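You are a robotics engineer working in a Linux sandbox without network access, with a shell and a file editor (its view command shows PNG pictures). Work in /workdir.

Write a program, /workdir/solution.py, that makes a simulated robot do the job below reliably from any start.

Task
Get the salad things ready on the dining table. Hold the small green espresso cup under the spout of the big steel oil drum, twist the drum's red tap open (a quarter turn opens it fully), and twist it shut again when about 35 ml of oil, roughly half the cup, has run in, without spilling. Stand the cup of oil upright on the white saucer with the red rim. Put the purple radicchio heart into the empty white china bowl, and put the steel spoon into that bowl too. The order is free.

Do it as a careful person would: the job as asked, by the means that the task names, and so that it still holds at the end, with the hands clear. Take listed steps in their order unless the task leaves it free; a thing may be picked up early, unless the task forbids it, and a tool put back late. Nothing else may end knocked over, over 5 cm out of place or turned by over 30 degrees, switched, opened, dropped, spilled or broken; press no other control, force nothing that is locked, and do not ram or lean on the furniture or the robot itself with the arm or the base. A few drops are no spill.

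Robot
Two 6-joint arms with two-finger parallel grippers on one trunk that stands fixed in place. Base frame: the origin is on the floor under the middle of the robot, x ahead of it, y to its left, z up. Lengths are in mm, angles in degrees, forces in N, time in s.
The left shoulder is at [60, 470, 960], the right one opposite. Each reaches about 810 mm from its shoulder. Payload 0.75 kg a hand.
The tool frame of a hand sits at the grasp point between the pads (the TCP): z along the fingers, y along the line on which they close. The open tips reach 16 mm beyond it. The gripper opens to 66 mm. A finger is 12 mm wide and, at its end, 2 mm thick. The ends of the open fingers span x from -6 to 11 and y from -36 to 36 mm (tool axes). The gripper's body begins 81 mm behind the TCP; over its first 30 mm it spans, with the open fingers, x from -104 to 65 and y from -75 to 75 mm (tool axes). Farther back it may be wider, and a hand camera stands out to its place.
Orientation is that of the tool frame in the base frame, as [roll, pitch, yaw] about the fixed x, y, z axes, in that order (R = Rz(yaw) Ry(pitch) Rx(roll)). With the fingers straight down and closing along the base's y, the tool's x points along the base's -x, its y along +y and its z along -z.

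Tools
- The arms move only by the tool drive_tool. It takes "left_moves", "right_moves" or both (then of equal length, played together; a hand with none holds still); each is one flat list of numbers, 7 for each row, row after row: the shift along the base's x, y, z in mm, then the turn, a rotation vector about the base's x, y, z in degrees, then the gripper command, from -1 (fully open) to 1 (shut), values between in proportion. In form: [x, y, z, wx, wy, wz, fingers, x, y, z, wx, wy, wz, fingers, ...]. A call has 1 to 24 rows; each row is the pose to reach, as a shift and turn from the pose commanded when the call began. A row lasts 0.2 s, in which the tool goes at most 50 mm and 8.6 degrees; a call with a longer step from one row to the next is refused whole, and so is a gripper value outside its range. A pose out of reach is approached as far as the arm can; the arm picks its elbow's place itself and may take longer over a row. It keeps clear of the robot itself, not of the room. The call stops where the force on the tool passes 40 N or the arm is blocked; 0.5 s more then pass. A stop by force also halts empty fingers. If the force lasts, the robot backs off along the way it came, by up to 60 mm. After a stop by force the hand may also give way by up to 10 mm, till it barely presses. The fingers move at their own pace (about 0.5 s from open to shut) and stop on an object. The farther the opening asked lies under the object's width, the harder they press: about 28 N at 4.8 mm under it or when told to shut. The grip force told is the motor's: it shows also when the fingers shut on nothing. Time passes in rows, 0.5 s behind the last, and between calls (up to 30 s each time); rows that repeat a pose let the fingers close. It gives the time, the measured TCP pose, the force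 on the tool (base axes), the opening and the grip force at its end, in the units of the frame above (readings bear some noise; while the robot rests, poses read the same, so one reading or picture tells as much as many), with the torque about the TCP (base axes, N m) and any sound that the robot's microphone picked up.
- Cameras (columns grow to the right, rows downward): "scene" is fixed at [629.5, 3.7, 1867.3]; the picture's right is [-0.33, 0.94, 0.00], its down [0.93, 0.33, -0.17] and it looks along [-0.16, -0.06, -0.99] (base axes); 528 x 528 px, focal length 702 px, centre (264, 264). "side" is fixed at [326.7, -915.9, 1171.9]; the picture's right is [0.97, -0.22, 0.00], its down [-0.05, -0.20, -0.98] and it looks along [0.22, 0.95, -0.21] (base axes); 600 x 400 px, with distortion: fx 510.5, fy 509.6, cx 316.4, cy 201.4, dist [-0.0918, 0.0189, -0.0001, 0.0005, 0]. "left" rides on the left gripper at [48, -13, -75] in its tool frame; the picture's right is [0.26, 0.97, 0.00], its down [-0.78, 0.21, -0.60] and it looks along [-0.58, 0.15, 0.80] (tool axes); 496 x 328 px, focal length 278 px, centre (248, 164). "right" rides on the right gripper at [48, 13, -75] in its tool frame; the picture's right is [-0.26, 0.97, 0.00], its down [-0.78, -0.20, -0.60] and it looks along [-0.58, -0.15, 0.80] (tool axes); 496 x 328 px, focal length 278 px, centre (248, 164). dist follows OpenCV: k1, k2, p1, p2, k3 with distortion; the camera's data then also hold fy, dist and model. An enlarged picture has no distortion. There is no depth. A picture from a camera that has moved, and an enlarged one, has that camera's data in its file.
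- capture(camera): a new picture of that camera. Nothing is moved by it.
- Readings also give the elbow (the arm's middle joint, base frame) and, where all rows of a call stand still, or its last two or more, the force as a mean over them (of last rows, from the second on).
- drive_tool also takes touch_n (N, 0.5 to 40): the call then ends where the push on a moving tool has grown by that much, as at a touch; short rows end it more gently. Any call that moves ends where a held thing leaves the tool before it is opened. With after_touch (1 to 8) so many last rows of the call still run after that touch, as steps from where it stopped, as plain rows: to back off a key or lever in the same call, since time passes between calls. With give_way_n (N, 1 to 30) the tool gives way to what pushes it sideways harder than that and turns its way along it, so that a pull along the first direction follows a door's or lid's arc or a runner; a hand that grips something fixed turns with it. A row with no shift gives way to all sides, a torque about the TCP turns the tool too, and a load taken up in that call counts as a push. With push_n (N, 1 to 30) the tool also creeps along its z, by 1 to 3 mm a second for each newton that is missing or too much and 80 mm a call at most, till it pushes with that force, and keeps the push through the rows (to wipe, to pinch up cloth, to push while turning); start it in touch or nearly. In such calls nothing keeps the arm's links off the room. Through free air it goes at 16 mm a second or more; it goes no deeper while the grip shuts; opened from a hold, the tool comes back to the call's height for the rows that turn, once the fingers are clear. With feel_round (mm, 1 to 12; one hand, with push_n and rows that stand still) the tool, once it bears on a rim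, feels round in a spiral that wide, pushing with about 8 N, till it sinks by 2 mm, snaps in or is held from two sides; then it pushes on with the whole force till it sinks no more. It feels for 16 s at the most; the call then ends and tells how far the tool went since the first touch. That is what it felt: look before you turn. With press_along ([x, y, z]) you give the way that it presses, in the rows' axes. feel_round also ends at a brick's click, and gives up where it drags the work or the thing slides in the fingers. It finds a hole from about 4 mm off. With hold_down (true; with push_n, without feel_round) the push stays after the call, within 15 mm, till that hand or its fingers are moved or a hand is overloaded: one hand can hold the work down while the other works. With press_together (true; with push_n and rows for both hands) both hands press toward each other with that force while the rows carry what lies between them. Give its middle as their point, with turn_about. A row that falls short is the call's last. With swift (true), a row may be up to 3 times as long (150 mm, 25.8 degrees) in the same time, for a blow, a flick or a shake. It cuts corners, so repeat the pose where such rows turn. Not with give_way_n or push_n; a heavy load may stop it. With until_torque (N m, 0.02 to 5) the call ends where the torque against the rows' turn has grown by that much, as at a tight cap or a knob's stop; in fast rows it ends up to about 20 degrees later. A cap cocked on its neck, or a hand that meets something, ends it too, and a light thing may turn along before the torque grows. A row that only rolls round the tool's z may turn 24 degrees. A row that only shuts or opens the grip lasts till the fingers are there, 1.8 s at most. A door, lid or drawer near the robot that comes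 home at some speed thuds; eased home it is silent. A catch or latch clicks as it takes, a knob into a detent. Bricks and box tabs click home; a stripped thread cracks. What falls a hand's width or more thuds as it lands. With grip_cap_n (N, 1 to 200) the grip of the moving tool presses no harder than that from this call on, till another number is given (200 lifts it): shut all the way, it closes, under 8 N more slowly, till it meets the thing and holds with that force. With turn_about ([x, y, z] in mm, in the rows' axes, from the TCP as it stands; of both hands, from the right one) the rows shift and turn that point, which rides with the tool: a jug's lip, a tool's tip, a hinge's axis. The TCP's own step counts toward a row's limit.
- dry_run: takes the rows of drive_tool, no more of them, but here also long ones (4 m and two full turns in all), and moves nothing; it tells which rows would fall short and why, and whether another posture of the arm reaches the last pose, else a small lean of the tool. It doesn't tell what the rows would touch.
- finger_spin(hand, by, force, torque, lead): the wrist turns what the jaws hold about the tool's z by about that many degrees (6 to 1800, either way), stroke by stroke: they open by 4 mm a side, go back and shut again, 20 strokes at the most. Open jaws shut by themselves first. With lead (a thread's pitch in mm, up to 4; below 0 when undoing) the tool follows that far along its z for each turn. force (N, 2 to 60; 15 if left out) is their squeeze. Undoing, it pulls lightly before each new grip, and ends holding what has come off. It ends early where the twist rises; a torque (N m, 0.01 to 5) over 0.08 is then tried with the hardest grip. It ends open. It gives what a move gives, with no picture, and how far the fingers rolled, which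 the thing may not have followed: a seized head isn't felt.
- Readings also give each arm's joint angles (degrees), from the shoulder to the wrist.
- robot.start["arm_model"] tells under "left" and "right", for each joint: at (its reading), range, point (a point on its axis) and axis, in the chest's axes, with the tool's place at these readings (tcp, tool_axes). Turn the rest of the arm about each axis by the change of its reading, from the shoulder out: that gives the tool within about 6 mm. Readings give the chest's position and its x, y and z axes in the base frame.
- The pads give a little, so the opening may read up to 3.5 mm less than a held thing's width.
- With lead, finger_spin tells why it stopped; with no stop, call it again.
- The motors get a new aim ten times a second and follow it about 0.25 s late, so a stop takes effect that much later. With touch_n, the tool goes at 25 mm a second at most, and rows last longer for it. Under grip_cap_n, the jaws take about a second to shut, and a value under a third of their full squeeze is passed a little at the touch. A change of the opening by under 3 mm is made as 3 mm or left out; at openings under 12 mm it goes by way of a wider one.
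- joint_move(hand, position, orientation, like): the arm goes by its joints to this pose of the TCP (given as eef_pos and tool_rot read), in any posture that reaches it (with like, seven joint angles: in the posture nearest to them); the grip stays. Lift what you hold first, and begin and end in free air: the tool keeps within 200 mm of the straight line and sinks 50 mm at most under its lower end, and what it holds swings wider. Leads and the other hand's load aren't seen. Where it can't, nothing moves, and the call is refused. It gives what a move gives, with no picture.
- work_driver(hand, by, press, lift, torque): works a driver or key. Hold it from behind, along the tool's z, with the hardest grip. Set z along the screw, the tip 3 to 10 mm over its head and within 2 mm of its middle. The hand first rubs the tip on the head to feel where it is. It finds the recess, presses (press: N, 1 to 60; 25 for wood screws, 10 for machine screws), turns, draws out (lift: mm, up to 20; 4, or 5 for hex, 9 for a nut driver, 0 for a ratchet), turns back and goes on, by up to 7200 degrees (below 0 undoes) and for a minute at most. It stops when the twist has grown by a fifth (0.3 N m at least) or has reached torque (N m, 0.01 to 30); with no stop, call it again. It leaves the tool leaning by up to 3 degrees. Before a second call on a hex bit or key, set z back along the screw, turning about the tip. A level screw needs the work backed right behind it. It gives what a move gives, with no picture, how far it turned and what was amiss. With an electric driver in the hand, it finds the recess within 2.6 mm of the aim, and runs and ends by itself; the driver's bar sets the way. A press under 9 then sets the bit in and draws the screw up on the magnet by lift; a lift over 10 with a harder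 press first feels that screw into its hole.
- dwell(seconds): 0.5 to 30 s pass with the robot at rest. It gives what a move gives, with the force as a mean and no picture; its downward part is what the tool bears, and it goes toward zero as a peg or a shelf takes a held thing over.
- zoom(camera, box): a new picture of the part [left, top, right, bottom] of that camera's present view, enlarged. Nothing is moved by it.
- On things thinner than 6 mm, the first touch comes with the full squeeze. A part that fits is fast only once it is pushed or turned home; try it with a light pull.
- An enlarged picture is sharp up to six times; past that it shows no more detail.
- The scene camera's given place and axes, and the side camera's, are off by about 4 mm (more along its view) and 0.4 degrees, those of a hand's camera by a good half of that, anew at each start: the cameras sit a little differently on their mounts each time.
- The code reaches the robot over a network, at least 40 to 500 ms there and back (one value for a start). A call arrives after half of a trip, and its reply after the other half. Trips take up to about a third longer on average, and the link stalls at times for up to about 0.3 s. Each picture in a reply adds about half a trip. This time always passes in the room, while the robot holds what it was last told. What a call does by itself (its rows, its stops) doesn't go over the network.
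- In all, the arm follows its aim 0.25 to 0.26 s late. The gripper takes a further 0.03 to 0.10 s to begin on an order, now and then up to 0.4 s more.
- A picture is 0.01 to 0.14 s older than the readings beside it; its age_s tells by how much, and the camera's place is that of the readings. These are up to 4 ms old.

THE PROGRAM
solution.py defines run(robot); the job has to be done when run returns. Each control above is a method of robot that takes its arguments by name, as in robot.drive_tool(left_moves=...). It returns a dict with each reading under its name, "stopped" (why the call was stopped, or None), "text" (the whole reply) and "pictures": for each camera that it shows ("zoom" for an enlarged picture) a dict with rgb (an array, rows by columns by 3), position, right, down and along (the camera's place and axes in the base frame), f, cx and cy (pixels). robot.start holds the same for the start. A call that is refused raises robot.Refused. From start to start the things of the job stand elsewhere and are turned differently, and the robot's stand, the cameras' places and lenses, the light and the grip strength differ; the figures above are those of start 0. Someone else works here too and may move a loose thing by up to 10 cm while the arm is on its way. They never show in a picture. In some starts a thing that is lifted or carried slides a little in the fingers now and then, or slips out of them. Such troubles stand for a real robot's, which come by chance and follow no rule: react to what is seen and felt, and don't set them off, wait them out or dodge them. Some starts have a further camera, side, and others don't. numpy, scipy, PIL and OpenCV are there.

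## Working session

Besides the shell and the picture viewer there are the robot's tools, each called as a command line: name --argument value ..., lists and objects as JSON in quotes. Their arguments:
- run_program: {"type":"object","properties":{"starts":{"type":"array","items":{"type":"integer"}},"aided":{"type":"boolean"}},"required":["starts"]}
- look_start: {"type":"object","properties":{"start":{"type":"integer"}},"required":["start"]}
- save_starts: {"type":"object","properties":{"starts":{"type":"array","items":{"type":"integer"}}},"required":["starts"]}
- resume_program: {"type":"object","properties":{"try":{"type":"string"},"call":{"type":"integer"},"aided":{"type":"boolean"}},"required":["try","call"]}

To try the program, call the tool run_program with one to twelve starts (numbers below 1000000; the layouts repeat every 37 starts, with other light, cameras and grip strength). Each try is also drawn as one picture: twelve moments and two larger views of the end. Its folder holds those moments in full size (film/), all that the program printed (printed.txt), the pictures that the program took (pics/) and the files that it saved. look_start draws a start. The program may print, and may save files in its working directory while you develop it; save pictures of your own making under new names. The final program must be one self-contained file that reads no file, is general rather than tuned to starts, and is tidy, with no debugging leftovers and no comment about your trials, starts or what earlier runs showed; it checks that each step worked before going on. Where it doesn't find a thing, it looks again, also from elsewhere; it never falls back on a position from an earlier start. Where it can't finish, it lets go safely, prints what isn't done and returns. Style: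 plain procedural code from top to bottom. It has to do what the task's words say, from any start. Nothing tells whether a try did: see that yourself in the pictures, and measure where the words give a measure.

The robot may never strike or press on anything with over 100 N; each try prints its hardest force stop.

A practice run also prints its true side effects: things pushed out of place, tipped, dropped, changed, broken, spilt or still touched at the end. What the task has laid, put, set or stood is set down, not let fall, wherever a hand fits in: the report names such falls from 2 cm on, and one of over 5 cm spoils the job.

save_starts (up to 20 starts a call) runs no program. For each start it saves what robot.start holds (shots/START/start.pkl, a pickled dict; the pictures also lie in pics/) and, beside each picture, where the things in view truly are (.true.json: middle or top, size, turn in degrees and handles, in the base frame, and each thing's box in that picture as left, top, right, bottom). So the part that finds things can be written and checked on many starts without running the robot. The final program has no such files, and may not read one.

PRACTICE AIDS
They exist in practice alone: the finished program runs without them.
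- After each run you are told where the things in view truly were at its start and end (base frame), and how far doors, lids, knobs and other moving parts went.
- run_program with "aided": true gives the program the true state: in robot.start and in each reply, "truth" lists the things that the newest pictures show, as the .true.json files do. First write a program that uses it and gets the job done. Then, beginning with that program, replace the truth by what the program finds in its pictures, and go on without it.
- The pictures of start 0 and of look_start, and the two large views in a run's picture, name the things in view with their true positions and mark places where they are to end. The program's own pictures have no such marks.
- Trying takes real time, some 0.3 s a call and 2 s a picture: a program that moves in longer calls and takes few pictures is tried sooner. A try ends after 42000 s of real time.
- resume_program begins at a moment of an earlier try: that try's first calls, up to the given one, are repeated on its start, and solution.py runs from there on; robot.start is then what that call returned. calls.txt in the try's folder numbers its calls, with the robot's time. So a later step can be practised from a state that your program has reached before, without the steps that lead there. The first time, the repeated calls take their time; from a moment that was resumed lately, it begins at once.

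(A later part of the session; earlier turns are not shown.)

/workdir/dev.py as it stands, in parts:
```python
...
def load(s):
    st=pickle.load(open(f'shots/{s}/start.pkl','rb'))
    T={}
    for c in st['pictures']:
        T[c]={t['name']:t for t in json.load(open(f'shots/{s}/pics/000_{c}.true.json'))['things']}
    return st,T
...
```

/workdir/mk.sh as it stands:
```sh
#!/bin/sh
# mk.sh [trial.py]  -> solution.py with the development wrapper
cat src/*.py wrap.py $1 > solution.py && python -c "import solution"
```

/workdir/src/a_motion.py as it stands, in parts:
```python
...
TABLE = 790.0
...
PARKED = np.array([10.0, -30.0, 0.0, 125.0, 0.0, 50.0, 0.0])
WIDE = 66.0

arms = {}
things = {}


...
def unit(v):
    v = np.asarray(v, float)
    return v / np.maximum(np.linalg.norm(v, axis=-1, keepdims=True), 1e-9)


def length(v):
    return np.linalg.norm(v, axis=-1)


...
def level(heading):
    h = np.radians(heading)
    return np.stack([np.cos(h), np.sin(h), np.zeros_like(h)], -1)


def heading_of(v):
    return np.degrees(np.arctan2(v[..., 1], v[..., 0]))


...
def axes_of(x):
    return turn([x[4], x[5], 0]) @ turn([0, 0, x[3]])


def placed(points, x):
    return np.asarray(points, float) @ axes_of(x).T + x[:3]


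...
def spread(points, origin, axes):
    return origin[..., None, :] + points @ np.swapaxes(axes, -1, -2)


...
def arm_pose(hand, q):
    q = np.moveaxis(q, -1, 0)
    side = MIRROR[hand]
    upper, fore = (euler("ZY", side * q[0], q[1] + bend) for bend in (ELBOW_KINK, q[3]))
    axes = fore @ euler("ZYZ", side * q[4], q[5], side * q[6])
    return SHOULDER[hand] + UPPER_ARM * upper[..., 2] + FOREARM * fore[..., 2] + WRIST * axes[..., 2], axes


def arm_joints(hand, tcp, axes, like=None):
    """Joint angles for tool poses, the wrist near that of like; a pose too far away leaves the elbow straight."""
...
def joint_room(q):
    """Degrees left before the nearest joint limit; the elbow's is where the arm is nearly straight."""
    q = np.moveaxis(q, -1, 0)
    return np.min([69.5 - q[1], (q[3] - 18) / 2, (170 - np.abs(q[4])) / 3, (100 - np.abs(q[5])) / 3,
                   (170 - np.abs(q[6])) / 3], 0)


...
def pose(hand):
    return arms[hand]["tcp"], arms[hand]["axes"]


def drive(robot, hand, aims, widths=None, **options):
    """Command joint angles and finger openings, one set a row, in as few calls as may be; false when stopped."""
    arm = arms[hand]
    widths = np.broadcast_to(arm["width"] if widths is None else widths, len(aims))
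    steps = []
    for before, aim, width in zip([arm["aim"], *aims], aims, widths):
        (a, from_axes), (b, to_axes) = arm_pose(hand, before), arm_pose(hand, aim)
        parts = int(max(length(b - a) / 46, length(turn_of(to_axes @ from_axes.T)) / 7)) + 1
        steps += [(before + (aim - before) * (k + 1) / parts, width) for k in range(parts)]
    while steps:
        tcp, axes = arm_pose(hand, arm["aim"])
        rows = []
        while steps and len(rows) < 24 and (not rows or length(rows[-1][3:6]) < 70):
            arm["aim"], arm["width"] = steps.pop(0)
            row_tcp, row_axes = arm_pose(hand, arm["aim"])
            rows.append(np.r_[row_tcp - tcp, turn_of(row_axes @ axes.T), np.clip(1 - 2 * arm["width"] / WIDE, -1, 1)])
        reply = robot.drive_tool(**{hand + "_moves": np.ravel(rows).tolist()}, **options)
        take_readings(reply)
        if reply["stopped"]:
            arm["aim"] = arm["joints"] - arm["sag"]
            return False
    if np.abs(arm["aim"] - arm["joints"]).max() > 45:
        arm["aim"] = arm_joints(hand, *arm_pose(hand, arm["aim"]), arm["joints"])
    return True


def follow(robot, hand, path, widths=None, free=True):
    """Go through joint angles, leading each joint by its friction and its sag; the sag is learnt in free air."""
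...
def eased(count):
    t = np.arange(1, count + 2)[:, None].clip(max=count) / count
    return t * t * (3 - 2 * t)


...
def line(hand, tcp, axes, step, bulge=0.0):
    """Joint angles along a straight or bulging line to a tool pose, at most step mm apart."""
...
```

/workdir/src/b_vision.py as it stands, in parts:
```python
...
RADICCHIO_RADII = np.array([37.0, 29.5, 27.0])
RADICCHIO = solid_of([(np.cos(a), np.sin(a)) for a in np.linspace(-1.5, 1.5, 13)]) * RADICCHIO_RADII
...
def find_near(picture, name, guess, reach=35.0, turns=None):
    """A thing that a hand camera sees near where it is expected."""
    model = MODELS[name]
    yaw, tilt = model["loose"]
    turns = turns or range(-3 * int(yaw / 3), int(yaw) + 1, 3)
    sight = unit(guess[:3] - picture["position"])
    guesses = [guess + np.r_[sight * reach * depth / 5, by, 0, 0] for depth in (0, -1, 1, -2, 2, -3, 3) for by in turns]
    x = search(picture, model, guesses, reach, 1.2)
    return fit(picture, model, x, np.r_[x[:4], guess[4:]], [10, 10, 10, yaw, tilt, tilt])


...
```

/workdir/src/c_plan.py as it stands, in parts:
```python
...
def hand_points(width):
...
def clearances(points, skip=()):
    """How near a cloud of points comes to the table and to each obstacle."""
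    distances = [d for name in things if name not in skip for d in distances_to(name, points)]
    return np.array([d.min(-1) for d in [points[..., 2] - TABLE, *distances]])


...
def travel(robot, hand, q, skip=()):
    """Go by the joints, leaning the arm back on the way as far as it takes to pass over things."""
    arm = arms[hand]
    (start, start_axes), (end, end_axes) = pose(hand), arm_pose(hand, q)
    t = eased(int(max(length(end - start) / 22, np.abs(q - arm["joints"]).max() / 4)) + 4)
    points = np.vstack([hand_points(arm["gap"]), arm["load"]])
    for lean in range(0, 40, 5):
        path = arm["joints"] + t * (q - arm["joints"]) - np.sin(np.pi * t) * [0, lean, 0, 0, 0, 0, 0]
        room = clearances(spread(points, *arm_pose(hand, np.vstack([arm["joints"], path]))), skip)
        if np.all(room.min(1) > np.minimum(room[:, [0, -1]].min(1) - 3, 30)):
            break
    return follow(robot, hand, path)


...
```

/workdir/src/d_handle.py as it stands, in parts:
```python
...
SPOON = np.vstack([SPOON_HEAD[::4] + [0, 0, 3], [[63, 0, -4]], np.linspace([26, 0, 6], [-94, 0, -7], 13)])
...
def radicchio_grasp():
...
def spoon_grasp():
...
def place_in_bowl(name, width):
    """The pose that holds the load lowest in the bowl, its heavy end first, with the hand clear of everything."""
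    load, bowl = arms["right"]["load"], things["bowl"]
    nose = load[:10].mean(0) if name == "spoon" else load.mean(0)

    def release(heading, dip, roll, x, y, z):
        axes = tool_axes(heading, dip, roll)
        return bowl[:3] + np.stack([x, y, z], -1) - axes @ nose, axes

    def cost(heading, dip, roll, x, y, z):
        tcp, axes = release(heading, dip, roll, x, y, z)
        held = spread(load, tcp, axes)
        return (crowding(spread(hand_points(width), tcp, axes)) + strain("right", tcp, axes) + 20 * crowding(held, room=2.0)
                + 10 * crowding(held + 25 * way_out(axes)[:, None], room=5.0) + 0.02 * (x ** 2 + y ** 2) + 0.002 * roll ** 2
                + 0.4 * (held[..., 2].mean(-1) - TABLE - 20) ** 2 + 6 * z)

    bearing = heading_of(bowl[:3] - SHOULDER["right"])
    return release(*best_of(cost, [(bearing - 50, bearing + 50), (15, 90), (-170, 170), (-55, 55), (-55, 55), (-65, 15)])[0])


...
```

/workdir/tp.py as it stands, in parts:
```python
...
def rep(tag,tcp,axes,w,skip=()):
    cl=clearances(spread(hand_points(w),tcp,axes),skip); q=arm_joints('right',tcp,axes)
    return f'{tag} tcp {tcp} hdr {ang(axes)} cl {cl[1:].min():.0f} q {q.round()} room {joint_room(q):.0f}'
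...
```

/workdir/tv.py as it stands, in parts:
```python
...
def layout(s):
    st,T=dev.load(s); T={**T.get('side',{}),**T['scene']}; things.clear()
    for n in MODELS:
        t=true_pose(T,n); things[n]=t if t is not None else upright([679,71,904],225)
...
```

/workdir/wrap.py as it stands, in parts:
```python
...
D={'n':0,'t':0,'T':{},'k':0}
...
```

```bash
cd /workdir && cat src/e_oil.py src/f_run.py wrap.py
```

```text
# The cup and the oil

OIL_ML = 35.0
CUP_DIP = 32.0
UNDER_SPOUT = np.array([6.0, -7.0, -88.0])
FORK, OPEN_ANGLE, USUAL_FLOW = 24.0, 36.0, 9.5
CUP_INSIDE = np.array([[-22.0, 13.5], [-10.4, 22.0], [7.0, 23.9], [25.0, 24.9]])


def cup_grasp(centre, heading):
    return centre + 14 * UP - 2 * level(heading), tool_axes(heading, CUP_DIP)


def best_heading(centre, usual, skip, handle=None):
    """The way for the left hand to point at a cup: clear of things, and with the fingers clear of the handle."""
    def cost(heading):
        tcp, axes = cup_grasp(centre, heading)
        crowd = sum(crowding(spread(hand_points(WIDE), tcp - back * axes[..., 2], axes), skip) for back in (0, 50))
        off = 0.0 if handle is None else np.abs(wrap(handle - heading))
        return (crowd + strain("left", tcp, axes) + 0.05 * (heading - usual) ** 2
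                + 3 * np.maximum(np.minimum(off - 42, 158 - off), 0) ** 2)

    headings = usual + np.arange(-70.0, 71.0, 2.0)
    return headings[cost(headings).argmin()]


def pick_cup(robot):
    find(robot, "cup")
    cup = things["cup"]
    tcp, axes = cup_grasp(cup[:3], best_heading(cup[:3], heading_of(cup[:3] - SHOULDER["left"]), ["cup"], cup[3]))
    goal = close_in(robot, "left", "cup", tcp, axes, WIDE, [(-8, 0, 60), (-3, 0, 28)])
    return goal and move(robot, "left", *goal, step=8.0, free=False) and grip(robot, "left", "cup", tcp, axes)


def move_cup(robot, centre, heading):
    """Carry the cup upright to a place, in a line that bulges out round the tap as far as it must."""
    arm = arms["left"]
    goal = as_read("left", *cup_grasp(centre, heading))
    points = np.vstack([hand_points(arm["gap"]), arm["load"]])
    paths = [line("left", *goal, 12.0, bulge * level(things["lever"][3])) for bulge in (0, 30, 60, 90)]
    crowd = [crowding(spread(points, *arm_pose("left", path)) - arm["bias"][0], room=8.0).max() for path in paths]
    return follow(robot, "left", paths[np.argmin(np.add(crowd, [0, 20, 30, 40]))]) and still_held("left")


def lift_cup(robot, by):
    return move(robot, "left", pose("left")[0] + by * UP, step=8.0) and still_held("left")


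def spout_places():
    """Where the cup's middle is under the spout and just short of it, and the heading of the hand that holds it."""
    lever = things["lever"]
    under = placed(UNDER_SPOUT, lever)
    return under, under - 58 * level(lever[3] + 105), lever[3] + 105


def bring_under_spout(robot):
    """Stand the cup beside the spout to feel the table's height, grip it anew, and slide it under, just off the table."""
    under, beside, heading = spout_places()
    if not (lift_cup(robot, 26.0) and move_cup(robot, beside + 26 * UP, heading) and lift_cup(robot, -16.0)
            and touch_down(robot, "left", 30.0) and still_held("left")):
        return False
    set_fingers(robot, "left", WIDE)
    things["cup"] = upright(beside)
    return (grip(robot, "left", "cup", *cup_grasp(beside, heading)) and lift_cup(robot, 3.0)
            and move_cup(robot, under + 3 * UP, heading))


def fork_pose(skew, dip, angle, clear, width):
    """The right hand astride the lever, camera on top, its left fingertip that clear of the lever at that angle."""
    lever = things["lever"]
    heading = lever[3] + 180 + skew
    axes = tool_axes(heading, dip, 180.0)
    tip = lever[:3] - 3 * UP + (33 + angle / 7) * level(lever[3] + angle) + 6 * level(lever[3] + angle - 90)
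    return tip + (clear - width / 2) * level(heading + 90) - 16 * axes[..., 2], axes


def fork_slant():
    """Skew and dip keep the right hand off the left one; as much of them as the arm's reach allows."""
    def cost(skew, dip):
        poses = [fork_pose(skew, dip, angle, clear, FORK) for angle, clear in ((0, 16), (OPEN_ANGLE, 0))]
        return sum(strain("right", tcp + [8, 8, 8], turn(-4 * level(things["lever"][3] - 90)) @ axes)
                   for tcp, axes in poses) / 2 - 10 * skew - 8 * dip

    return best_of(cost, [(0, 18), (15, 30)])[0]


def see_tap(picture, lever, reach):
    """The lever and the cup as the right hand's camera sees them; the cup's rim tells which way is up."""
    cup, quality = find_near(picture, "cup", np.r_[placed(UNDER_SPOUT + 3 * UP, lever), lever[3:]], reach)
    if quality < 0.45:
        return lever, None
    seen, quality = find_near(picture, "lever", np.r_[lever[:4], cup[4:]], reach)
    return (seen, cup) if quality > 0.45 else (lever, None)


def oil_in(picture, cup):
    """Millilitres in the cup, from the height at which its far wall turns from white to the oil's olive."""
    heights = np.arange(-20.0, 22.0, 0.25)
    radii = np.interp(heights, *CUP_INSIDE.T)
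    around = level(heading_of(-local(picture["position"], cup)) + np.arange(-60, 61, 3))
    wall = project(picture, placed(radii[:, None, None] * around + heights[:, None, None] * UP, cup))
    rgb = sample(cv2.GaussianBlur(picture["rgb"], (0, 0), 1.0), wall)
    blue = np.log(rgb[..., 2] + 15)
    plain = (sample(picture["seen"], wall) > 0.99) & (redness(rgb) < 0.1)
    steps = np.clip(blue[6:] - blue[:-6], -0.5, 0.5) * (plain[6:] & plain[:-6])
    score = steps.mean(1)
    if score.max() < 0.04:
        return 0.0
    top = score.argmax() + 3
    return float(np.pi * np.sum(radii[:top] ** 2) * 0.25 / 1000 + 1.3)


def line_up(robot, slant):
    """Bring the open right hand astride the lever and the cup's mouth under the spout; gives the lever as seen."""
    true = lever = things["lever"]
    tcp, axes = fork_pose(*slant, 0, 14, WIDE)
    aside, back = level(true[3] + 90), level(true[3] + slant[0])
    swing_to(robot, "right", arm_joints("right", arm_pose("right", PARKED)[0] + [60, 120, 0], tool_axes(30.0, 25.0, 180.0)))
    travel(robot, "right", arm_joints("right", tcp + 90 * back + 40 * aside + 30 * UP, axes))
    for offset, reach in ((45 * back + 25 * aside + 10 * UP, 35.0), (28 * back, 20.0), (0, 12.0), (0, 12.0), (0, 12.0)):
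        move(robot, "right", *carried(tcp + offset, axes, true, lever), step=12.0)
        lever, cup = see_tap(look(robot, "right"), lever, reach)
        if cup is None:
            continue
        off = (UNDER_SPOUT - local(cup[:3], lever)) * [1, 1, 0] @ axes_of(true).T
        if length(off) > 3.0:
            move(robot, "left", pose("left")[0] + off, step=6.0)
        elif np.ndim(offset) == 0:
            return lever
    raise Unfinished("the cup could not be lined up with the spout")


def twist_tap(robot, slant, lever, hold_rows):
    """Close the fork round the lever and press it shut; with hold_rows, first swing it open for so many rows."""
    def at(angle, clear, width=FORK):
        return carried(*fork_pose(*slant, angle, clear, width), things["lever"], lever)

    shut = at(0, FORK - 7)
    move(robot, "right", *shut, step=4.0, width=FORK, free=False)
    if hold_rows is not None:
        swing = [at(0, 0), at(0.6 * OPEN_ANGLE, 0)]
        stroke = swing + [at(OPEN_ANGLE, 0)] * (hold_rows + 1) + swing[::-1] + [shut] * 3
        if not follow(robot, "right", joints_along("right", stroke), free=False):
            move(robot, "right", *shut, free=False)
    move(robot, "right", *at(0, 14, WIDE), step=4.0, width=WIDE, free=False)


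def check_tap(robot, slant, lever):
    """Make sure that the lever stands as it did when shut; gives the millilitres in the cup."""
    for _ in range(4):
        whole = look(robot, "right")
        seen, cup = see_tap(whole, lever, 10.0)
        if cup is not None and abs(wrap(seen[3] - lever[3])) < 4:
            picture = look(robot, "right", cup[:3] + 15 * UP, 42.0, whole)
            cup = fit(picture, MODELS["cup"], cup, cup, [5, 5, 5, 0.1, 4, 4], 0.3)[0]
            return oil_in(picture, cup)
        twist_tap(robot, slant, lever, None)
    raise Unfinished("the tap and the cup could not be checked")


def draw_oil(robot):
    """Let the oil in by short, brisk turns of the tap, each timed by what the earlier ones brought."""
    slant = fork_slant()
    set_fingers(robot, "right", WIDE, 1, grip_cap_n=30.0)
    lever = line_up(robot, slant)
    oil, seconds, flow = 0.0, 0.0, USUAL_FLOW
    while oil < OIL_ML - 2.5:
        wanted = min(OIL_ML - oil, 16.0) / flow
        if seconds + wanted > 8.0 or not still_held("left"):
            raise Unfinished(f"only about {oil:.0f} ml ran in")
        hold_rows = int(np.clip(round(wanted / 0.2 - 2.5), 0, 15))
        twist_tap(robot, slant, lever, hold_rows)
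        seconds += 0.2 * (hold_rows + 2.5)
        oil = check_tap(robot, slant, lever)
        flow = max(oil / seconds, USUAL_FLOW / 2)
    move(robot, "right", pose("right")[0] + 80 * level(things["lever"][3] + slant[0]) + 10 * UP, step=12.0)
    back_away(robot, "right", 80.0)
    swing_to(robot, "right", PARKED)


def fill_cup(robot):
    for _ in range(4):
        find(robot, "lever")
        if pick_cup(robot) and bring_under_spout(robot):
            draw_oil(robot)
            _, beside, heading = spout_places()
            move_cup(robot, beside + 3 * UP, heading)
            return
        let_go(robot, "left")
        park(robot, "left")
    raise Unfinished("the cup could not be held")


def set_on_saucer(robot):
    """Carry the cup over the saucer, make sure that the saucer is still there, and stand the cup on it."""
    if not lift_cup(robot, 30.0):
        return
    for _ in range(3):
        saucer = things["saucer"]
        over = saucer[:3] + 43 * UP
        heading = best_heading(over - 18 * UP, heading_of(over - SHOULDER["left"]), [])
        if not move_cup(robot, over, heading):
            return
        find(robot, "saucer")
        if length(things["saucer"][:3] - saucer[:3]) < 5:
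            lift_cup(robot, -10.0)
            touch_down(robot, "left", 30.0)
            return
    raise Unfinished("the saucer did not stay in one place")


def stands_on_saucer(robot):
    find(robot, "saucer")
    return (seen_from_above(robot, "cup", things["saucer"])
            and length(things["cup"][:2] - things["saucer"][:2]) < 14)


def serve_cup(robot):
    for _ in range(4):
        find(robot, "saucer")
        if holding("left") or pick_cup(robot):
            set_on_saucer(robot)
        let_go(robot, "left")
        park(robot, "left")
        if stands_on_saucer(robot):
            return
    raise Unfinished("the cup could not be stood on the saucer")


def survey(robot):
    for hand in SHOULDER:
        arms[hand] = dict(width=WIDE, load=NOTHING)
    take_readings(robot.start)
    for hand in arms:
        swing_to(robot, hand, PARKED)
    for name in MODELS:
        find(robot, name)


def run(robot):
    survey(robot)
    put_in_bowl(robot, "spoon")
    put_in_bowl(robot, "radicchio")
    fill_cup(robot)
    serve_cup(robot)


# ---- development wrapper ----
import traceback, time as _time
from PIL import Image
np.set_printoptions(precision=1,suppress=True,linewidth=220)
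NAMES={'cup':'espresso cup','saucer':'saucer','radicchio':'radicchio heart','bowl':'china bowl','spoon':'spoon','lever':'oil tap'}
D={'n':0,'t':0,'T':{},'k':0}
def true_pose(n):
    t=D['T'].get(NAMES[n])
    if t is None: return None
    c=np.array(t['centre'],float); yaw=t.get('yaw',0)
    if n=='cup': c=c-11*level(yaw)
    if n=='saucer': c[2]=803
    if n=='bowl': c[2]=864
    if n=='radicchio': yaw+=90
    if n=='lever': c=np.array([*t['pivot'][:2],904.]); yaw=225+t['now']
    return np.r_[c,wrap(yaw),t.get('tilt',0),0]
def say(*a): print(f"[{D['n']} {D['t']:.0f}s]",*a)
class Proxy:
    def __init__(s,r): s.r=r; s.start=r.start; s.Refused=r.Refused; s.note(r.start)
    def note(s,rep):
        D['t']=rep.get('clock',D['t'])
        for t in rep.get('truth') or []: D['T'][t['name']]=t
    def __getattr__(s,k):
        def f(**kw):
            D['n']+=1; rep=getattr(s.r,k)(**kw); s.note(rep)
            if rep.get('stopped'): say('STOPPED',k,rep['stopped'])
            for key in rep:
                if 'sound' in key and rep[key]: say('SOUND',rep[key])
            return rep
        return f
def overlay(tag,p,model,x,size=260):
    rad=size_of(model)+20
    v=facing(p,x[:3],rad,2*rad/size); im=np.clip(v['rgb'],0,255).astype(np.uint8); im[~v['seen']]=im[~v['seen']]//2+np.uint8([0,0,70])
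    for a in project(v,placed(contour(v,model,x)[0],x)): cv2.circle(im,(int(a.real),int(a.imag)),1,(0,255,255),-1)
    D['k']+=1; Image.fromarray(cv2.resize(im,(size,size))).save(f"o{D['n']:03d}_{D['k']:02d}_{tag}.png")
def hook(name,after):
    f=globals()[name]
    def g(*a,**k):
        r=f(*a,**k); after(r,*a,**k); return r
    globals()[name]=g
def diff(x,n):
    t=true_pose(n)
    return '' if t is None else f'true {t[:5]} err {x[:3]-t[:3]}'
def _near(r,p,n,*a,**k): say('near',n,r[0],f'q{r[1]:.2f}',diff(r[0],n)); overlay(n,p,MODELS[n],r[0])
hook('find_near',_near)
def _table(r,p,n,c,reach,grain):
    if reach<400 or r[1]<.5: say('top',n,r[0][:4],f'q{r[1]:.2f}',diff(r[0],n))
    if reach<400 and r[1]<.8: overlay('top'+n,p,MODELS[n],r[0])
hook('find_on_table',_table)
def hdr(axes): return Rotation.from_matrix(axes).as_euler('ZYZ',degrees=True)-[0,90,0]
def _follow(r,robot,hand,path,*a,**k):
    t,R=arm_pose(hand,path[-1]); A=arms[hand]
    say(' ',hand[0],len(path),'at',A['tcp'],hdr(A['axes']).round(),'err',A['tcp']-t,f"rot {length(turn_of(A['axes']@R.T)):.1f} gap {A['gap']:.1f}",'q',A['joints'].round()[[0,1,3,4,5,6]],'' if r else 'STOP')
hook('follow',_follow)
hook('grip',lambda r,robot,hand,n,*a: say('grip',n,r,arms[hand]['gap'],'bias',arms[hand].get('bias',[0])[0]))
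hook('touch_down',lambda r,*a: say('touch',r))
hook('lies_in_bowl',lambda r,robot,n: say('in bowl',n,r,things.get(n),D['T'].get(NAMES[n])))
hook('stands_on_saucer',lambda r,robot: say('on saucer',r,things.get('cup'),D['T'].get(NAMES['cup'])))
hook('fork_slant',lambda r: say('slant',r))
hook('see_tap',lambda r,*a: r[1] is not None and say('cup in lever',local(r[1][:3],r[0]), 'true', None if true_pose('cup') is None else local(true_pose('cup')[:3],upright(true_pose('lever')[:3],225))))
def _oil(r,p,cup): say('OIL',round(r,1),cup,D['T'].get(NAMES['cup'])); overlay('oil',p,MODELS['cup'],cup,400)
hook('oil_in',_oil)
hook('twist_tap',lambda r,robot,sl,lv,h: say('twist',h))
_run=run
def run(robot):
    try: (globals().get('trial') or _run)(Proxy(robot))
    except Exception: traceback.print_exc(); print(traceback.format_exc())
    say('end')
```

```bash
cd /workdir && ls runs runs/018_start7 runs/018_start7/pics && cat runs/018_start7/printed.txt && cat mont.py
```

```text
runs:
003_start0
004_start0
005_start0
005_start1
006_start1
007_start1
008_start1
009_start1
010_start1
011_start1
012_start1
013_start1
014_start1
015_start1
016_start1
017_start0
017_start12
017_start7
018_start7

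runs/018_start7:
calls.txt
film
film.png
o018_01_spoon.png
o039_02_radicchio.png
o041_03_radicchio.png
pics
printed.txt
solution.py

runs/018_start7/pics:
000_left.json
000_left.png
000_right.json
000_right.png
000_scene.json
000_scene.png
000_side.json
000_side.png
003_scene.json
003_scene.png
004_zoom.json
004_zoom.png
005_scene.json
005_scene.png
006_zoom.json
006_zoom.png
007_scene.json
007_scene.png
008_zoom.json
008_zoom.png
009_scene.json
009_scene.png
010_zoom.json
010_zoom.png
011_scene.json
011_scene.png
012_zoom.json
012_zoom.png
013_scene.json
013_scene.png
014_zoom.json
014_zoom.png
015_zoom.json
015_zoom.png
019_right.json
019_right.png
031_zoom.json
031_zoom.png
038_zoom.json
038_zoom.png
039_zoom.json
039_zoom.png
040_zoom.json
040_zoom.png
047_right.json
047_right.png
049_right.json
049_right.png
056_zoom.json
056_zoom.png
064_zoom.json
064_zoom.png
065_zoom.json
065_zoom.png
[4 4s] top lever [607.7  69.2 904.  224.8] q1.00 true [ 608.   71.  904. -135.    0.] err [-0.3 -1.8 -0. ]
[6 4s] top bowl [ 700.8 -223.3  864.    -0.6] q0.89 true [ 700. -219.  864.  135.    0.] err [ 0.8 -4.3  0. ]
[8 4s] top saucer [374.6  -1.3 803.1   0. ] q1.00 true [374.   2. 803. 114.   0.] err [ 0.6 -3.3  0.1]
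[10 4s] top radicchio [657.8 -39.9 816.   52.7] q1.00 true [ 658.  -35.  816. -135.    0.] err [-0.2 -4.9  0. ]
[12 4s] top cup [466.6 125.  816.   -0.6] q0.99 true [467.8 126.2 816.  135.    0. ] err [-1.2 -1.2  0. ]
[14 4s] top spoon [498.2 -85.  799.   23.1] q0.93 true [499. -81. 799.  23.   0.] err [-0.8 -4.  -0. ]
[15 4s] top spoon [498.1 -84.9 799.   23. ] q0.93 true [499. -81. 799.  23.   0.] err [-0.9 -3.9 -0. ]
[16 16s]   r 20 at [ 435.2 -113.   939. ] [ -4.  90. -27.] err [ 0.5 -1.1  1. ] rot 0.3 gap 66.0 q [44. 35. 62. -0. 83. 21.] 
[17 18s]   r 5 at [ 435.  -110.9  894.4] [60. 90. 37.] err [0.3 1.  1.4] rot 0.5 gap 66.0 q [44. 36. 67.  0. 76. 20.] 
[18 18s] near spoon [517.3 -78.1 782.3  20.   -2.   -2.6] q0.87 true [499. -81. 799.  23.   0.] err [ 18.3   2.9 -16.7]
[19 20s]   r 9 at [512.3 -78.8 823.1] [-43.  87. -63.] err [-0.8  0.4 -3. ] rot 0.4 gap 35.4 q [42. 65. 27. -3. 88. 22.] 
[20 22s]   r 6 at [513.5 -78.1 807. ] [-33.  87. -53.] err [0.4 1.1 7.9] rot 0.3 gap 34.7 q [42. 65. 30. -3. 84. 22.] 
[21 24s]   r 7 at [513.6 -77.9 806.9] [-33.  87. -53.] err [0.1 0.2 7.9] rot 0.1 gap 34.3 q [42. 65. 29. -3. 84. 22.] 
[22 25s]   r 2 at [513.5 -78.1 807.1] [-33.  87. -53.] err [-0.1 -0.2  0.2] rot 0.0 gap 34.7 q [42. 65. 30. -3. 84. 22.] 
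[22 25s] touch True
[23 28s] grip spoon True 3.4 bias [17.8 10.2  0.2]
[24 30s]   r 6 at [511.7 -75.6 866. ] [-29.  87. -49.] err [ 0.8 -0.1 -0.2] rot 0.1 gap 3.4 q [42. 67. 15. -3. 97. 22.] 
[26 40s]   r 40 at [ 714.7 -251.4  931.1] [   5.   58. -139.] err [ 0.2  0.  -0.7] rot 0.1 gap 3.4 q [  21.   65.   12.   -9.   73. -122.] 
[27 40s] top bowl [ 701.5 -221.1  864.    -0.3] q0.94 true [ 700. -219.  864.  135.    0.] err [ 1.5 -2.1  0. ]
[28 44s]   r 13 at [ 729.6 -252.8  850.3] [   5.   58. -139.] err [-0.1 -0.5  1. ] rot 0.2 gap 3.1 q [  20.   71.   15.   -9.   63. -122.] 
[30 48s]   r 8 at [ 704.3 -256.3  908.5] [   4.   60. -139.] err [-0.7 -0.9 -6.1] rot 0.5 gap 34.3 q [  21.   56.   34.   -9.   62. -120.] 
[31 49s] STOPPED drive_tool stopped in row 4 (right hand): the force on the tool passed its limit at 40 N (the readings are from after the stop); the commanded pose is now the measured one
[31 49s]   r 35 at [ 702.2 -258.3  911.3] [   5.   60. -137.] err [ 332.   157.  -148.6] rot 132.9 gap 34.3 q [  21.   55.   35.   -9.   62. -119.] STOP
[32 49s] top bowl [ 701.2 -221.   864.     0.1] q0.93 true [ 700. -220.  864.  134.    0.] err [ 1.2 -1.   0. ]
[33 49s] in bowl spoon True [ 745.  -264.6  840.   133.7  -43.9  -15.4] {'name': 'spoon', 'centre': [742.0, -258.0, 848.0], 'size': [189.0, 39.0, 18.0], 'yaw': 140.0, 'tilt': 35, 'foot_top_z': [785.0, 910.0], 'handles': [[759.0, -272.0, 862.0]]}
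[34 49s] top radicchio [657.8 -39.8 816.   52.6] q1.00 true [ 658.  -35.  816. -135.    0.] err [-0.2 -4.8 -0. ]
[37 65s]   r 52 at [587.2 -68.2 879.9] [ 21.  33. -14.] err [ 1.2  0.9 -6.5] rot 0.6 gap 34.3 q [ 43.  42.  78. -76.  18.  73.] 
[38 67s]   r 5 at [605.6 -62.1 838.3] [ 21.  33. -14.] err [-0.3 -0.5 -8.4] rot 0.2 gap 66.0 q [ 42.  50.  72. -80.  18.  77.] 
[39 67s] near radicchio [655.8 -43.6 813.6  52.6   0.   -0. ] q0.98 true [ 658.  -35.  816. -135.    0.] err [-2.2 -8.6 -2.4]
[40 68s]   r 4 at [632.3 -53.9 828.7] [ 21.  33. -14.] err [ 1.3 -0.  -2. ] rot 0.8 gap 66.0 q [ 41.  56.  62. -70.  18.  66.] 
[41 68s] near radicchio [657.7 -42.2 813.2  52.6   0.   -0. ] q0.98 true [ 658.  -35.  816. -135.    0.] err [-0.3 -7.2 -2.8]
[42 71s]   r 7 at [655.4 -42.6 819.5] [ 21.  33. -14.] err [1.  0.8 1.1] rot 0.8 gap 66.0 q [ 40.  63.  49. -54.  20.  49.] 
[43 74s] grip radicchio True 55.4 bias [ 1.2 -1.8 -2.7]
[44 75s]   r 6 at [629.5 -54.1 866.6] [ 21.  33. -14.] err [ 0.6 -1.1 -4.6] rot 0.3 gap 54.1 q [ 41.  52.  63. -61.  19.  57.] 
[45 81s]   r 18 at [ 662.9 -227.4  922.9] [ -4.  65. -10.] err [-2.7  0.6 -0.8] rot 0.4 gap 54.1 q [ 26.  53.  36. -13.  70.  22.] 
[46 81s] top bowl [ 701.3 -223.2  864.    -2.8] q0.96 true [ 700. -220.  864.  134.    0.] err [ 1.3 -3.2  0. ]
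[47 84s]   r 13 at [ 682.1 -228.6  839.5] [ -5.  65. -11.] err [-1.9  1.2 -1.2] rot 0.4 gap 54.1 q [ 25.  62.  32. -14.  64.  23.] 
[49 88s]   r 8 at [ 663.2 -227.5  915.5] [ -5.  65. -11.] err [-1.2 -0.3 -6.5] rot 0.4 gap 66.0 q [ 26.  53.  36. -13.  70.  22.] 
[51 94s]   r 27 at [ 366.2 -414.6 1065.6] [11. 54.  0.] err [-4.   0.7  5.7] rot 1.4 gap 66.0 q [ 10. -32. 125.   1.  50.  -1.] 
[52 94s] top bowl [ 699.6 -223.6  864.    -0.5] q0.89 true [ 699. -219.  864.  135.    0.] err [ 0.6 -4.6  0. ]
[53 94s] in bowl radicchio True [ 675.6 -225.9  824.     5.7    7.3   10.4] {'name': 'radicchio heart', 'centre': [674.0, -222.0, 826.0], 'size': [60.0, 75.0, 52.0], 'yaw': 100.0, 'tilt': 2, 'foot_top_z': [799.0, 853.0]}
[53 94s] end
import sys
from PIL import Image, ImageDraw
def mont(files,out,cols=3,size=520):
    ims=[Image.open(f).convert('RGB') for f in files]
    ims=[i.resize((size,int(i.height*size/i.width)),Image.LANCZOS) for i in ims]
    rows=[ims[i:i+cols] for i in range(0,len(ims),cols)]
    H=sum(max(i.height for i in r) for r in rows)
    W=Image.new('RGB',(size*min(cols,len(ims)),H)); y=0;k=0
    d=ImageDraw.Draw(W)
    for r in rows:
        for j,i in enumerate(r):
            W.paste(i,(j*size,y)); d.text((j*size+3,y+3),'/'.join(files[k].split('/')[-3:]).replace('/pics',''),fill=(255,255,0)); k+=1
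        y+=max(i.height for i in r)
    W.save(out)
if __name__=='__main__':
    mont(sys.argv[4:],sys.argv[1],int(sys.argv[2]),int(sys.argv[3]))
```

```bash
cd /workdir && python mont.py /tmp/m.png 2 600 runs/018_start7/o018_01_spoon.png runs/018_start7/pics/019_right.png runs/018_start7/o041_03_radicchio.png runs/018_start7/pics/065_zoom.png
```

```text
(no output)
```

View /tmp/m.png

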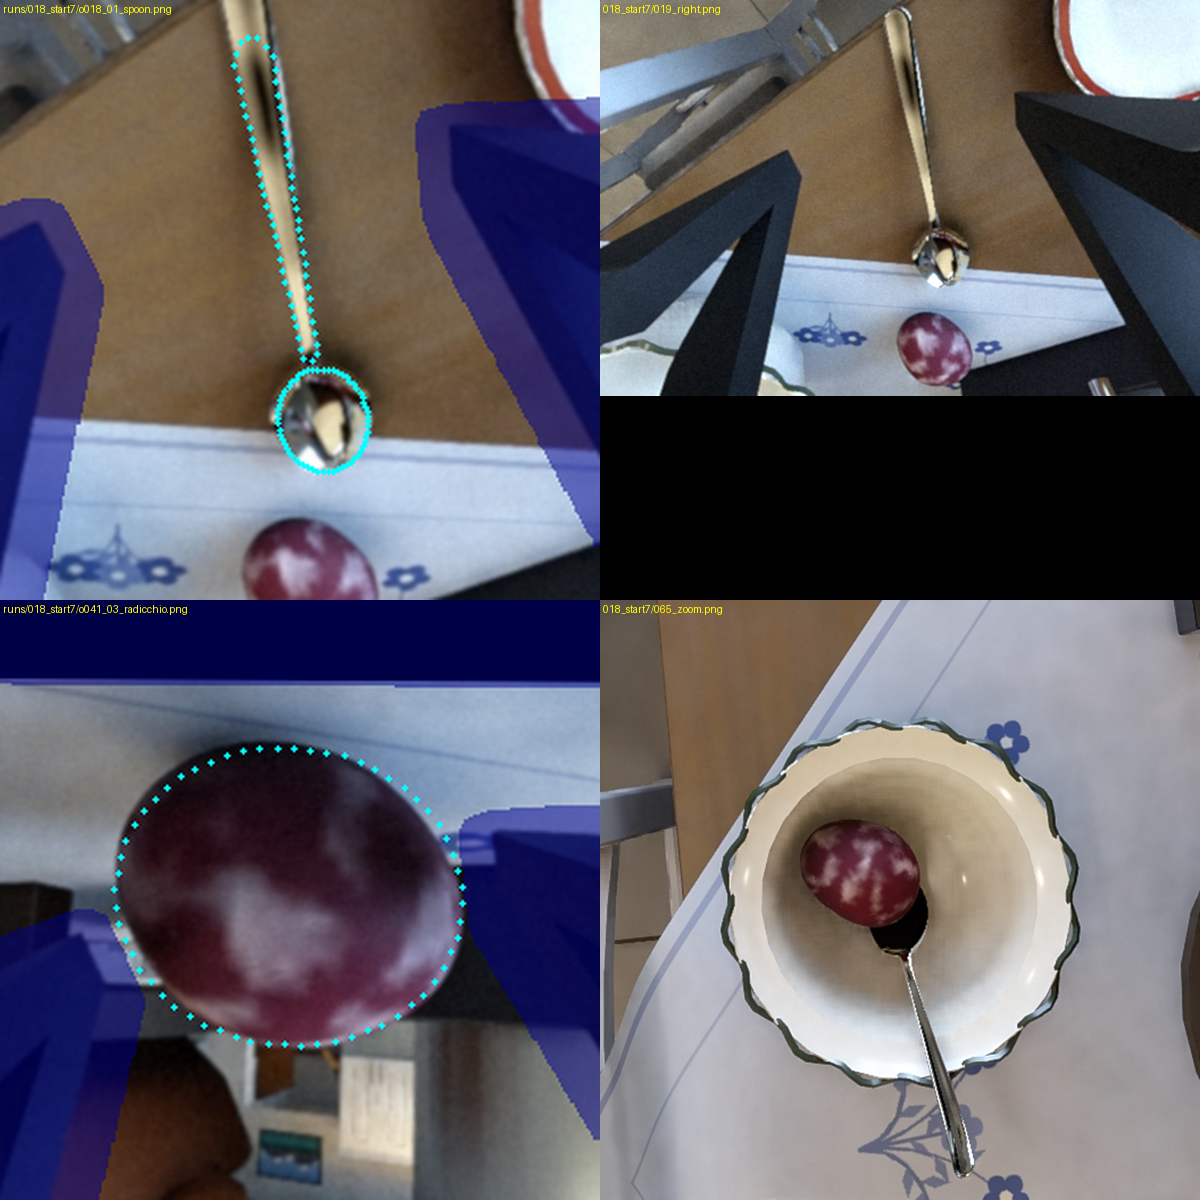

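```bash
cd /workdir && cut -c1-260 runs/018_start7/calls.txt | sed -n 14,56p
```

```text
14 8.6 s zoom
15 9.7 s zoom
16 15.9 s drive_tool
17 17.5 s drive_tool
18 17.6 s capture
19 20.3 s drive_tool
20 22.1 s drive_tool
21 24.1 s drive_tool
22 25.0 s drive_tool
23 28.4 s drive_tool
24 30.2 s drive_tool
25 36.0 s drive_tool
26 40.4 s drive_tool
27 40.5 s zoom
28 43.8 s drive_tool
29 45.4 s drive_tool
30 47.6 s drive_tool
31 48.9 s drive_tool
32 49.0 s zoom
33 49.2 s zoom
34 51.5 s zoom
35 58.4 s drive_tool
36 63.7 s drive_tool
37 65.1 s drive_tool
38 66.9 s drive_tool
39 66.9 s capture
40 68.5 s drive_tool
41 68.6 s capture
42 70.7 s drive_tool
43 73.5 s drive_tool
44 75.3 s drive_tool
45 80.6 s drive_tool
46 80.7 s zoom
47 84.1 s drive_tool
48 85.7 s drive_tool
49 87.9 s drive_tool
50 93.3 s drive_tool
51 94.5 s drive_tool
52 94.5 s zoom
53 94.8 s zoom
```

```bash
cd /workdir && python - <<'E'
import re
def sub(f,a,b,n=1):
    s=open(f).read(); assert s.count(a)>=1,(f,a); open(f,'w').write(s.replace(a,b) if n==0 else s.replace(a,b,n))
sub('src/a_motion.py','arm["aim"] = arm["joints"] - arm["sag"]\n            return False','arm["aim"] = arm["joints"]\n            return False')
sub('src/a_motion.py','''    arm = arms[hand]
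    path = line(hand, tcp, arm["axes"] if axes is None else axes, step)
    widths = None if width is None else arm["width"] + eased(len(path) - 1)[:, 0] * (width - arm["width"])
    return follow(robot, hand, path, widths, free)
''','''    arm = arms[hand]
    axes = arm["axes"] if axes is None else axes
    for pace in PACES:
        path = line(hand, tcp, axes, step * pace)
        widths = None if width is None else arm["width"] + eased(len(path) - 1)[:, 0] * (width - arm["width"])
        if follow(robot, hand, path, widths, free):
            return True
    return False
''')
sub('src/a_motion.py','WIDE = 66.0\n','''WIDE = 66.0

# Joint friction reads as a force, most of all in a quick move of a stretched arm: a stopped move is redone slower.
PACES = (1.0, 0.5, 0.25)
''')
sub('src/c_plan.py','''    (start, start_axes), (end, end_axes) = pose(hand), arm_pose(hand, q)
    t = eased(int(max(length(end - start) / 22, np.abs(q - arm["joints"]).max() / 4)) + 4)
    points = np.vstack([hand_points(arm["gap"]), arm["load"]])
    for lean in range(0, 40, 5):
        path = arm["joints"] + t * (q - arm["joints"]) - np.sin(np.pi * t) * [0, lean, 0, 0, 0, 0, 0]
        room = clearances(spread(points, *arm_pose(hand, np.vstack([arm["joints"], path]))), skip)
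        if np.all(room.min(1) > np.minimum(room[:, [0, -1]].min(1) - 3, 30)):
            break
    return follow(robot, hand, path)
''','''    points = np.vstack([hand_points(arm["gap"]), arm["load"]])
    for pace in PACES:
        t = eased(int(max(length(arm_pose(hand, q)[0] - arm["tcp"]) / 22, np.abs(q - arm["joints"]).max() / 4) / pace) + 4)
        for lean in range(0, 40, 5):
            path = arm["joints"] + t * (q - arm["joints"]) - np.sin(np.pi * t) * [0, lean, 0, 0, 0, 0, 0]
            room = clearances(spread(points, *arm_pose(hand, np.vstack([arm["joints"], path]))), skip)
            if np.all(room.min(1) > np.minimum(room[:, [0, -1]].min(1) - 3, 30)):
                break
        if follow(robot, hand, path):
            return True
    return False
''')
sub('src/b_vision.py','''    guesses = [guess + np.r_[sight * reach * depth / 5, by, 0, 0] for depth in (0, -1, 1, -2, 2, -3, 3) for by in turns]
''','''    depths = [0] if name == "spoon" else reach / 5 * np.array([0, -1, 1, -2, 2, -3, 3])
    guesses = [guess + np.r_[sight * depth, by, 0, 0] for depth in depths for by in turns]
''')
sub('src/d_handle.py','''    nose = load[:10].mean(0) if name == "spoon" else load.mean(0)
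''','')
sub('src/d_handle.py','axes @ nose','axes @ load.mean(0)')
sub('src/d_handle.py','''+ 0.4 * (held[..., 2].mean(-1) - TABLE - 20) ** 2 + 6 * z)''','''+ 0.4 * (z + 54) ** 2 + 6 * z + 3 * held[:, :10, 2].mean(-1) * (name == "spoon"))''')
sub('src/d_handle.py','0.02 * (x ** 2 + y ** 2)','0.1 * (x ** 2 + y ** 2)')
sub('wrap.py',"""        D['t']=rep.get('clock',D['t'])
""","""        D['t']=rep.get('clock',D['t'])
        if 'left_force' in rep: D['rep']=rep
""")
sub('wrap.py',"""'' if r else 'STOP')""","""'F',np.round(D['rep'][hand+'_force']),'sag',A['sag'][[1,3]],'' if r else 'STOP')""")
E
cat tp.py; ./mk.sh
```

```text
exec(open('tv.py').read().split("def one")[0])
def ang(axes):
    a=Rotation.from_matrix(axes).as_euler('ZYZ',degrees=True); return a-[0,90,0]
def rep(tag,tcp,axes,w,skip=()):
    cl=clearances(spread(hand_points(w),tcp,axes),skip); q=arm_joints('right',tcp,axes)
    return f'{tag} tcp {tcp} hdr {ang(axes)} cl {cl[1:].min():.0f} q {q.round()} room {joint_room(q):.0f}'
def one(s):
    layout(s); arms['right']={}; o=[]
    tcp,axes=radicchio_grasp(); o.append(rep(f'{s:2d} rad',tcp,axes,66,['radicchio']))
    arms['right']['load']=(placed(RADICCHIO[::5],things.pop('radicchio'))-tcp)@axes
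    tcp,axes=place_in_bowl('radicchio',66); H=spread(arms['right']['load'],tcp,axes)
    o.append(rep('   put',tcp,axes,66)+f' at {H.mean(0)-[*things["bowl"][:2],823]} gap {clearances(H).min():.0f}')
    things['radicchio']=upright([*things['bowl'][:2],823],45)
    tcp,axes=spoon_grasp(); o.append(rep('   spo',tcp,axes,34,['spoon']))
    arms['right']['load']=(placed(SPOON,things.pop('spoon'))-tcp)@axes
    tcp,axes=place_in_bowl('spoon',34); H=spread(arms['right']['load'],tcp,axes)-[*things["bowl"][:2],797]
    o.append(rep('   put',tcp,axes,34)+f' head {H[:9].mean(0).round()} end {H[-1].round()} gap {clearances(H+[*things["bowl"][:2],797]).min():.0f}')
    return '\n'.join(o)
if __name__=='__main__':
    from multiprocessing import Pool
    t0=time.time()
    for o in Pool(2).map(one,[int(a) for a in sys.argv[1:]]): print(o)
    print(time.time()-t0)
```

```bash
cd /workdir && cat > tp.py <<'E'
exec(open('tv.py').read().split("def one")[0])
def ang(axes):
    a=Rotation.from_matrix(axes).as_euler('ZYZ',degrees=True); return (a-[0,90,0]).round()
def rep(tag,tcp,axes,w,skip=()):
    cl=clearances(spread(hand_points(w),tcp,axes),skip); q=arm_joints('right',tcp,axes)
    return f'{tag} tcp {tcp.round()} hdr {ang(axes)} cl {cl[1:].min():.0f} q {q.round()[[1,3,4,5,6]]} room {joint_room(q):.0f}'
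def one(s):
    layout(s); arms['right']={}; o=[]
    tcp,axes=spoon_grasp(); o.append(rep(f'{s:2d} spo',tcp,axes,34,['spoon']))
    arms['right']['load']=(placed(SPOON,things.pop('spoon'))-tcp)@axes
    tcp,axes=place_in_bowl('spoon',34); H=spread(arms['right']['load'],tcp,axes)-[*things["bowl"][:2],797]
    o.append(rep('   put',tcp,axes,34)+f' head {H[:9].mean(0).round()} end {H[-1].round()} gap {clearances(H+[*things["bowl"][:2],797]).min():.0f}')
    d=unit(H[:9].mean(0)-H[-1]); yaw=heading_of(d)
    things['spoon']=np.r_[things['bowl'][:3]-[0,0,36]-20*level(yaw),yaw,25*level(yaw+90)[:2]]
    tcp,axes=radicchio_grasp(); o.append(rep(f'   rad',tcp,axes,66,['radicchio'])+f' off {(things["radicchio"][:3]-tcp)@axes} w {2*length(axes[:,1]@axes_of(things["radicchio"])*RADICCHIO_RADII):.0f}')
    arms['right']['load']=(placed(RADICCHIO[::5],things.pop('radicchio'))-tcp)@axes
    tcp,axes=place_in_bowl('radicchio',66); H=spread(arms['right']['load'],tcp,axes)
    o.append(rep('   put',tcp,axes,66)+f' at {(H.mean(0)-[*things["bowl"][:2],823]).round()} gap {clearances(H).min():.0f}')
    return '\n'.join(o)
if __name__=='__main__':
    from multiprocessing import Pool
    t0=time.time()
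    for o in Pool(2).map(one,[int(a) for a in sys.argv[1:]]): print(o)
    print(time.time()-t0)
E
cat tv.py | head -30; python tp.py 0 1 2 3 7 10 14 26
```

```text
import glob
for f in sorted(glob.glob('src/*.py')): exec(open(f).read())
import dev,time,sys
from PIL import Image
np.set_printoptions(precision=1,suppress=True,linewidth=200)
NAMES={'cup':'espresso cup','saucer':'saucer','radicchio':'radicchio heart','bowl':'china bowl','spoon':'spoon','lever':'oil tap'}
def true_pose(T,n):
    t=T.get(NAMES[n])
    if t is None: return None
    c=np.array(t['centre'],float); yaw=t.get('yaw',0)
    if n=='cup': c=c-11*level(yaw)
    if n=='saucer': c[2]=803
    if n=='bowl': c[2]=864
    if n=='radicchio': yaw+=90
    if n=='lever': c=np.array([*t['pivot'][:2],904.]); yaw=225+t['now']
    return upright(c,yaw)
def layout(s):
    st,T=dev.load(s); T={**T.get('side',{}),**T['scene']}; things.clear()
    for n in MODELS:
        t=true_pose(T,n); things[n]=t if t is not None else upright([679,71,904],225)
def prep(p):
    p=dict(p)
    for k in ('position','right','down','along'): p[k]=np.array(p[k],float)
    p['seen']=np.ones(p['rgb'].shape[:2],bool); return p
def drawn(p,model,x,size=240,rad=None):
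    rad=rad or size_of(model)+20
    v=facing(p,x[:3],rad,2*rad/size); im=np.clip(v['rgb'],0,255).astype(np.uint8); im[~v['seen']]=im[~v['seen']]//2+np.uint8([0,0,90])
    for a in project(v,placed(contour(v,model,x)[0],x)): cv2.circle(im,(int(a.real),int(a.imag)),1,(0,255,255),-1)
    return cv2.resize(im,(size,size))
def sheet(ims,cols,path='/tmp/m.png'):
 0 spo tcp [ 546. -146.  808.] hdr [31. 73.  0.] cl 16 q [46. 70. -1. 48.  4.] room 17
   put tcp [ 731. -213.  850.] hdr [11. 48.  0.] cl 11 q [ 61.  39. -13.  39.  19.] room 8 head [-24.  -5.  24.] end [121.  24.  79.] gap 1
   rad tcp [655. -36. 820.] hdr [23. 32. -5.] cl 13 q [ 64.  48. -51.  18.  53.] room 6 off [1.8 0.2 4.5] w 61
   put tcp [ 685. -230.  854.] hdr [55. 62.  4.] cl 14 q [ 63.  30.  19.  66. -40.] room 6 at [-15. -10.  26.] gap 2
 1 spo tcp [514. -78. 808.] hdr [ 43.  88. -65.] cl 52 q [ 63.  33.   0.  82. -67.] room 6
   put tcp [ 714. -252.  852.] hdr [-0. 60. 36.] cl 13 q [ 64.  29. -12.  60.  61.] room 5 head [-33.   6.  28.] end [ 85. -86.  77.] gap 1
   rad tcp [655. -36. 820.] hdr [24. 32. -5.] cl 13 q [ 64.  48. -51.  18.  53.] room 6 off [1.8 0.2 4.5] w 61
   put tcp [ 675. -235.  846.] hdr [29. 71. -1.] cl 9 q [ 63.  29.   3.  69. -11.] room 6 at [-26. -16.  18.] gap 2
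 2 spo tcp [509. -97. 808.] hdr [22. 90.  0.] cl 54 q [59. 41. -0. 80. 18.] room 7
   put tcp [ 713. -253.  852.] hdr [-1. 60. 37.] cl 12 q [ 64.  29. -13.  60.  63.] room 5 head [-32.   8.  28.] end [ 82. -89.  77.] gap 1
   rad tcp [655. -36. 820.] hdr [24. 32. -5.] cl 13 q [ 64.  48. -51.  18.  53.] room 6 off [1.8 0.2 4.5] w 61
   put tcp [ 674. -234.  846.] hdr [28. 71. -1.] cl 9 q [63. 29.  3. 69. -9.] room 6 at [-26. -15.  18.] gap 2
 3 spo tcp [553. -52. 808.] hdr [50. 74. -0.] cl 47 q [ 64.  34.   3.  67. -11.] room 6
   put tcp [ 746. -197.  857.] hdr [ 31.  43. 109.] cl 0 q [66. 31. 14. 38. 91.] room 4 head [  7. -32.  30.] end [-56. 101.  87.] gap 2
   rad tcp [671. -69. 819.] hdr [18. 33.  0.] cl 35 q [ 63.  50. -56.  20.  65.] room 7 off [ 1.4 -0.   2.7] w 59
   put tcp [ 741. -233.  852.] hdr [31. 50.  1.] cl 0 q [ 65.  31.  13.  46. -19.] room 5 at [-30. -14.  26.] gap 3
 7 spo tcp [495. -83. 808.] hdr [23. 90.  0.] cl 48 q [59. 42. -0. 79. 19.] room 7
   put tcp [ 687. -185.  852.] hdr [ 43.  60. 143.] cl 13 q [ 64.  29.  12.  60. 117.] room 6 head [-19. -27.  28.] end [  0. 121.  77.] gap 1
   rad tcp [655. -36. 820.] hdr [24. 32. -5.] cl 13 q [ 64.  48. -51.  18.  53.] room 6 off [1.8 0.2 4.5] w 61
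   put tcp [ 728. -230.  846.] hdr [10. 54. 20.] cl 9 q [65. 30. -9. 50. 35.] room 5 at [ 29. -10.  19.] gap 3
10 spo tcp [483.  -3. 808.] hdr [53. 79.  0.] cl 39 q [64. 33.  1. 72. -6.] room 6
   put tcp [ 679. -124.  853.] hdr [ 42.  54. 115.] cl 8 q [64. 30. 12. 51. 95.] room 5 head [  9. -31.  29.] end [-54. 105.  79.] gap 2
   rad tcp [648.  28. 828.] hdr [ 35.  25. -40.] cl 7 q [ 71.  36. -40.  10.   3.] room -2 off [ 4.2  3.5 16.5] w 58
   put tcp [ 666. -170.  855.] hdr [ 10.  64. -13.] cl 7 q [62. 30. -9. 63.  8.] room 6 at [-31. -19.  15.] gap 1
14 spo tcp [521. -64. 808.] hdr [-10.  80.  13.] cl 45 q [64. 32. -8. 78. 68.] room 5
   put tcp [ 709. -162.  855.] hdr [ 37.  51. 111.] cl 4 q [65. 29. 12. 49. 92.] room 4 head [  3. -35.  33.] end [-56. 104.  77.] gap 2
   rad tcp [608.  23. 819.] hdr [51. 33.  0.] cl 33 q [ 63.  49.  42.  15. -47.] room 6 off [ 1.4 -0.   2.7] w 59
   put tcp [ 713. -203.  852.] hdr [35. 55. -1.] cl 5 q [ 64.  30.  11.  53. -21.] room 5 at [-21. -19.  26.] gap 2
26 spo tcp [565. -23. 808.] hdr [54. 65.  0.] cl 33 q [ 64.  36.   7.  56. -17.] room 6
   put tcp [ 744. -196.  859.] hdr [ 32.  43. 108.] cl 1 q [65. 33. 16. 37. 87.] room 5 head [ 13. -23.  27.] end [-68.  92.  97.] gap 1
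   rad tcp [666. -62. 826.] hdr [ 7. 33. 40.] cl 38 q [ 67.  40. -56.  34. 111.] room 3 off [ 3.3 -2.7 11.6] w 63
   put tcp [ 739. -239.  856.] hdr [31. 51. -0.] cl 3 q [ 65.  30.  13.  48. -20.] room 5 at [-26. -20.  22.] gap 4
21.44613218307495/workdir/tp.py:9: UserWarning: Gimbal lock detected. Setting third angle to zero since it is not possible to uniquely determine all angles.
  tcp,axes=spoon_grasp(); o.append(rep(f'{s:2d} spo',tcp,axes,34,['spoon']))
```

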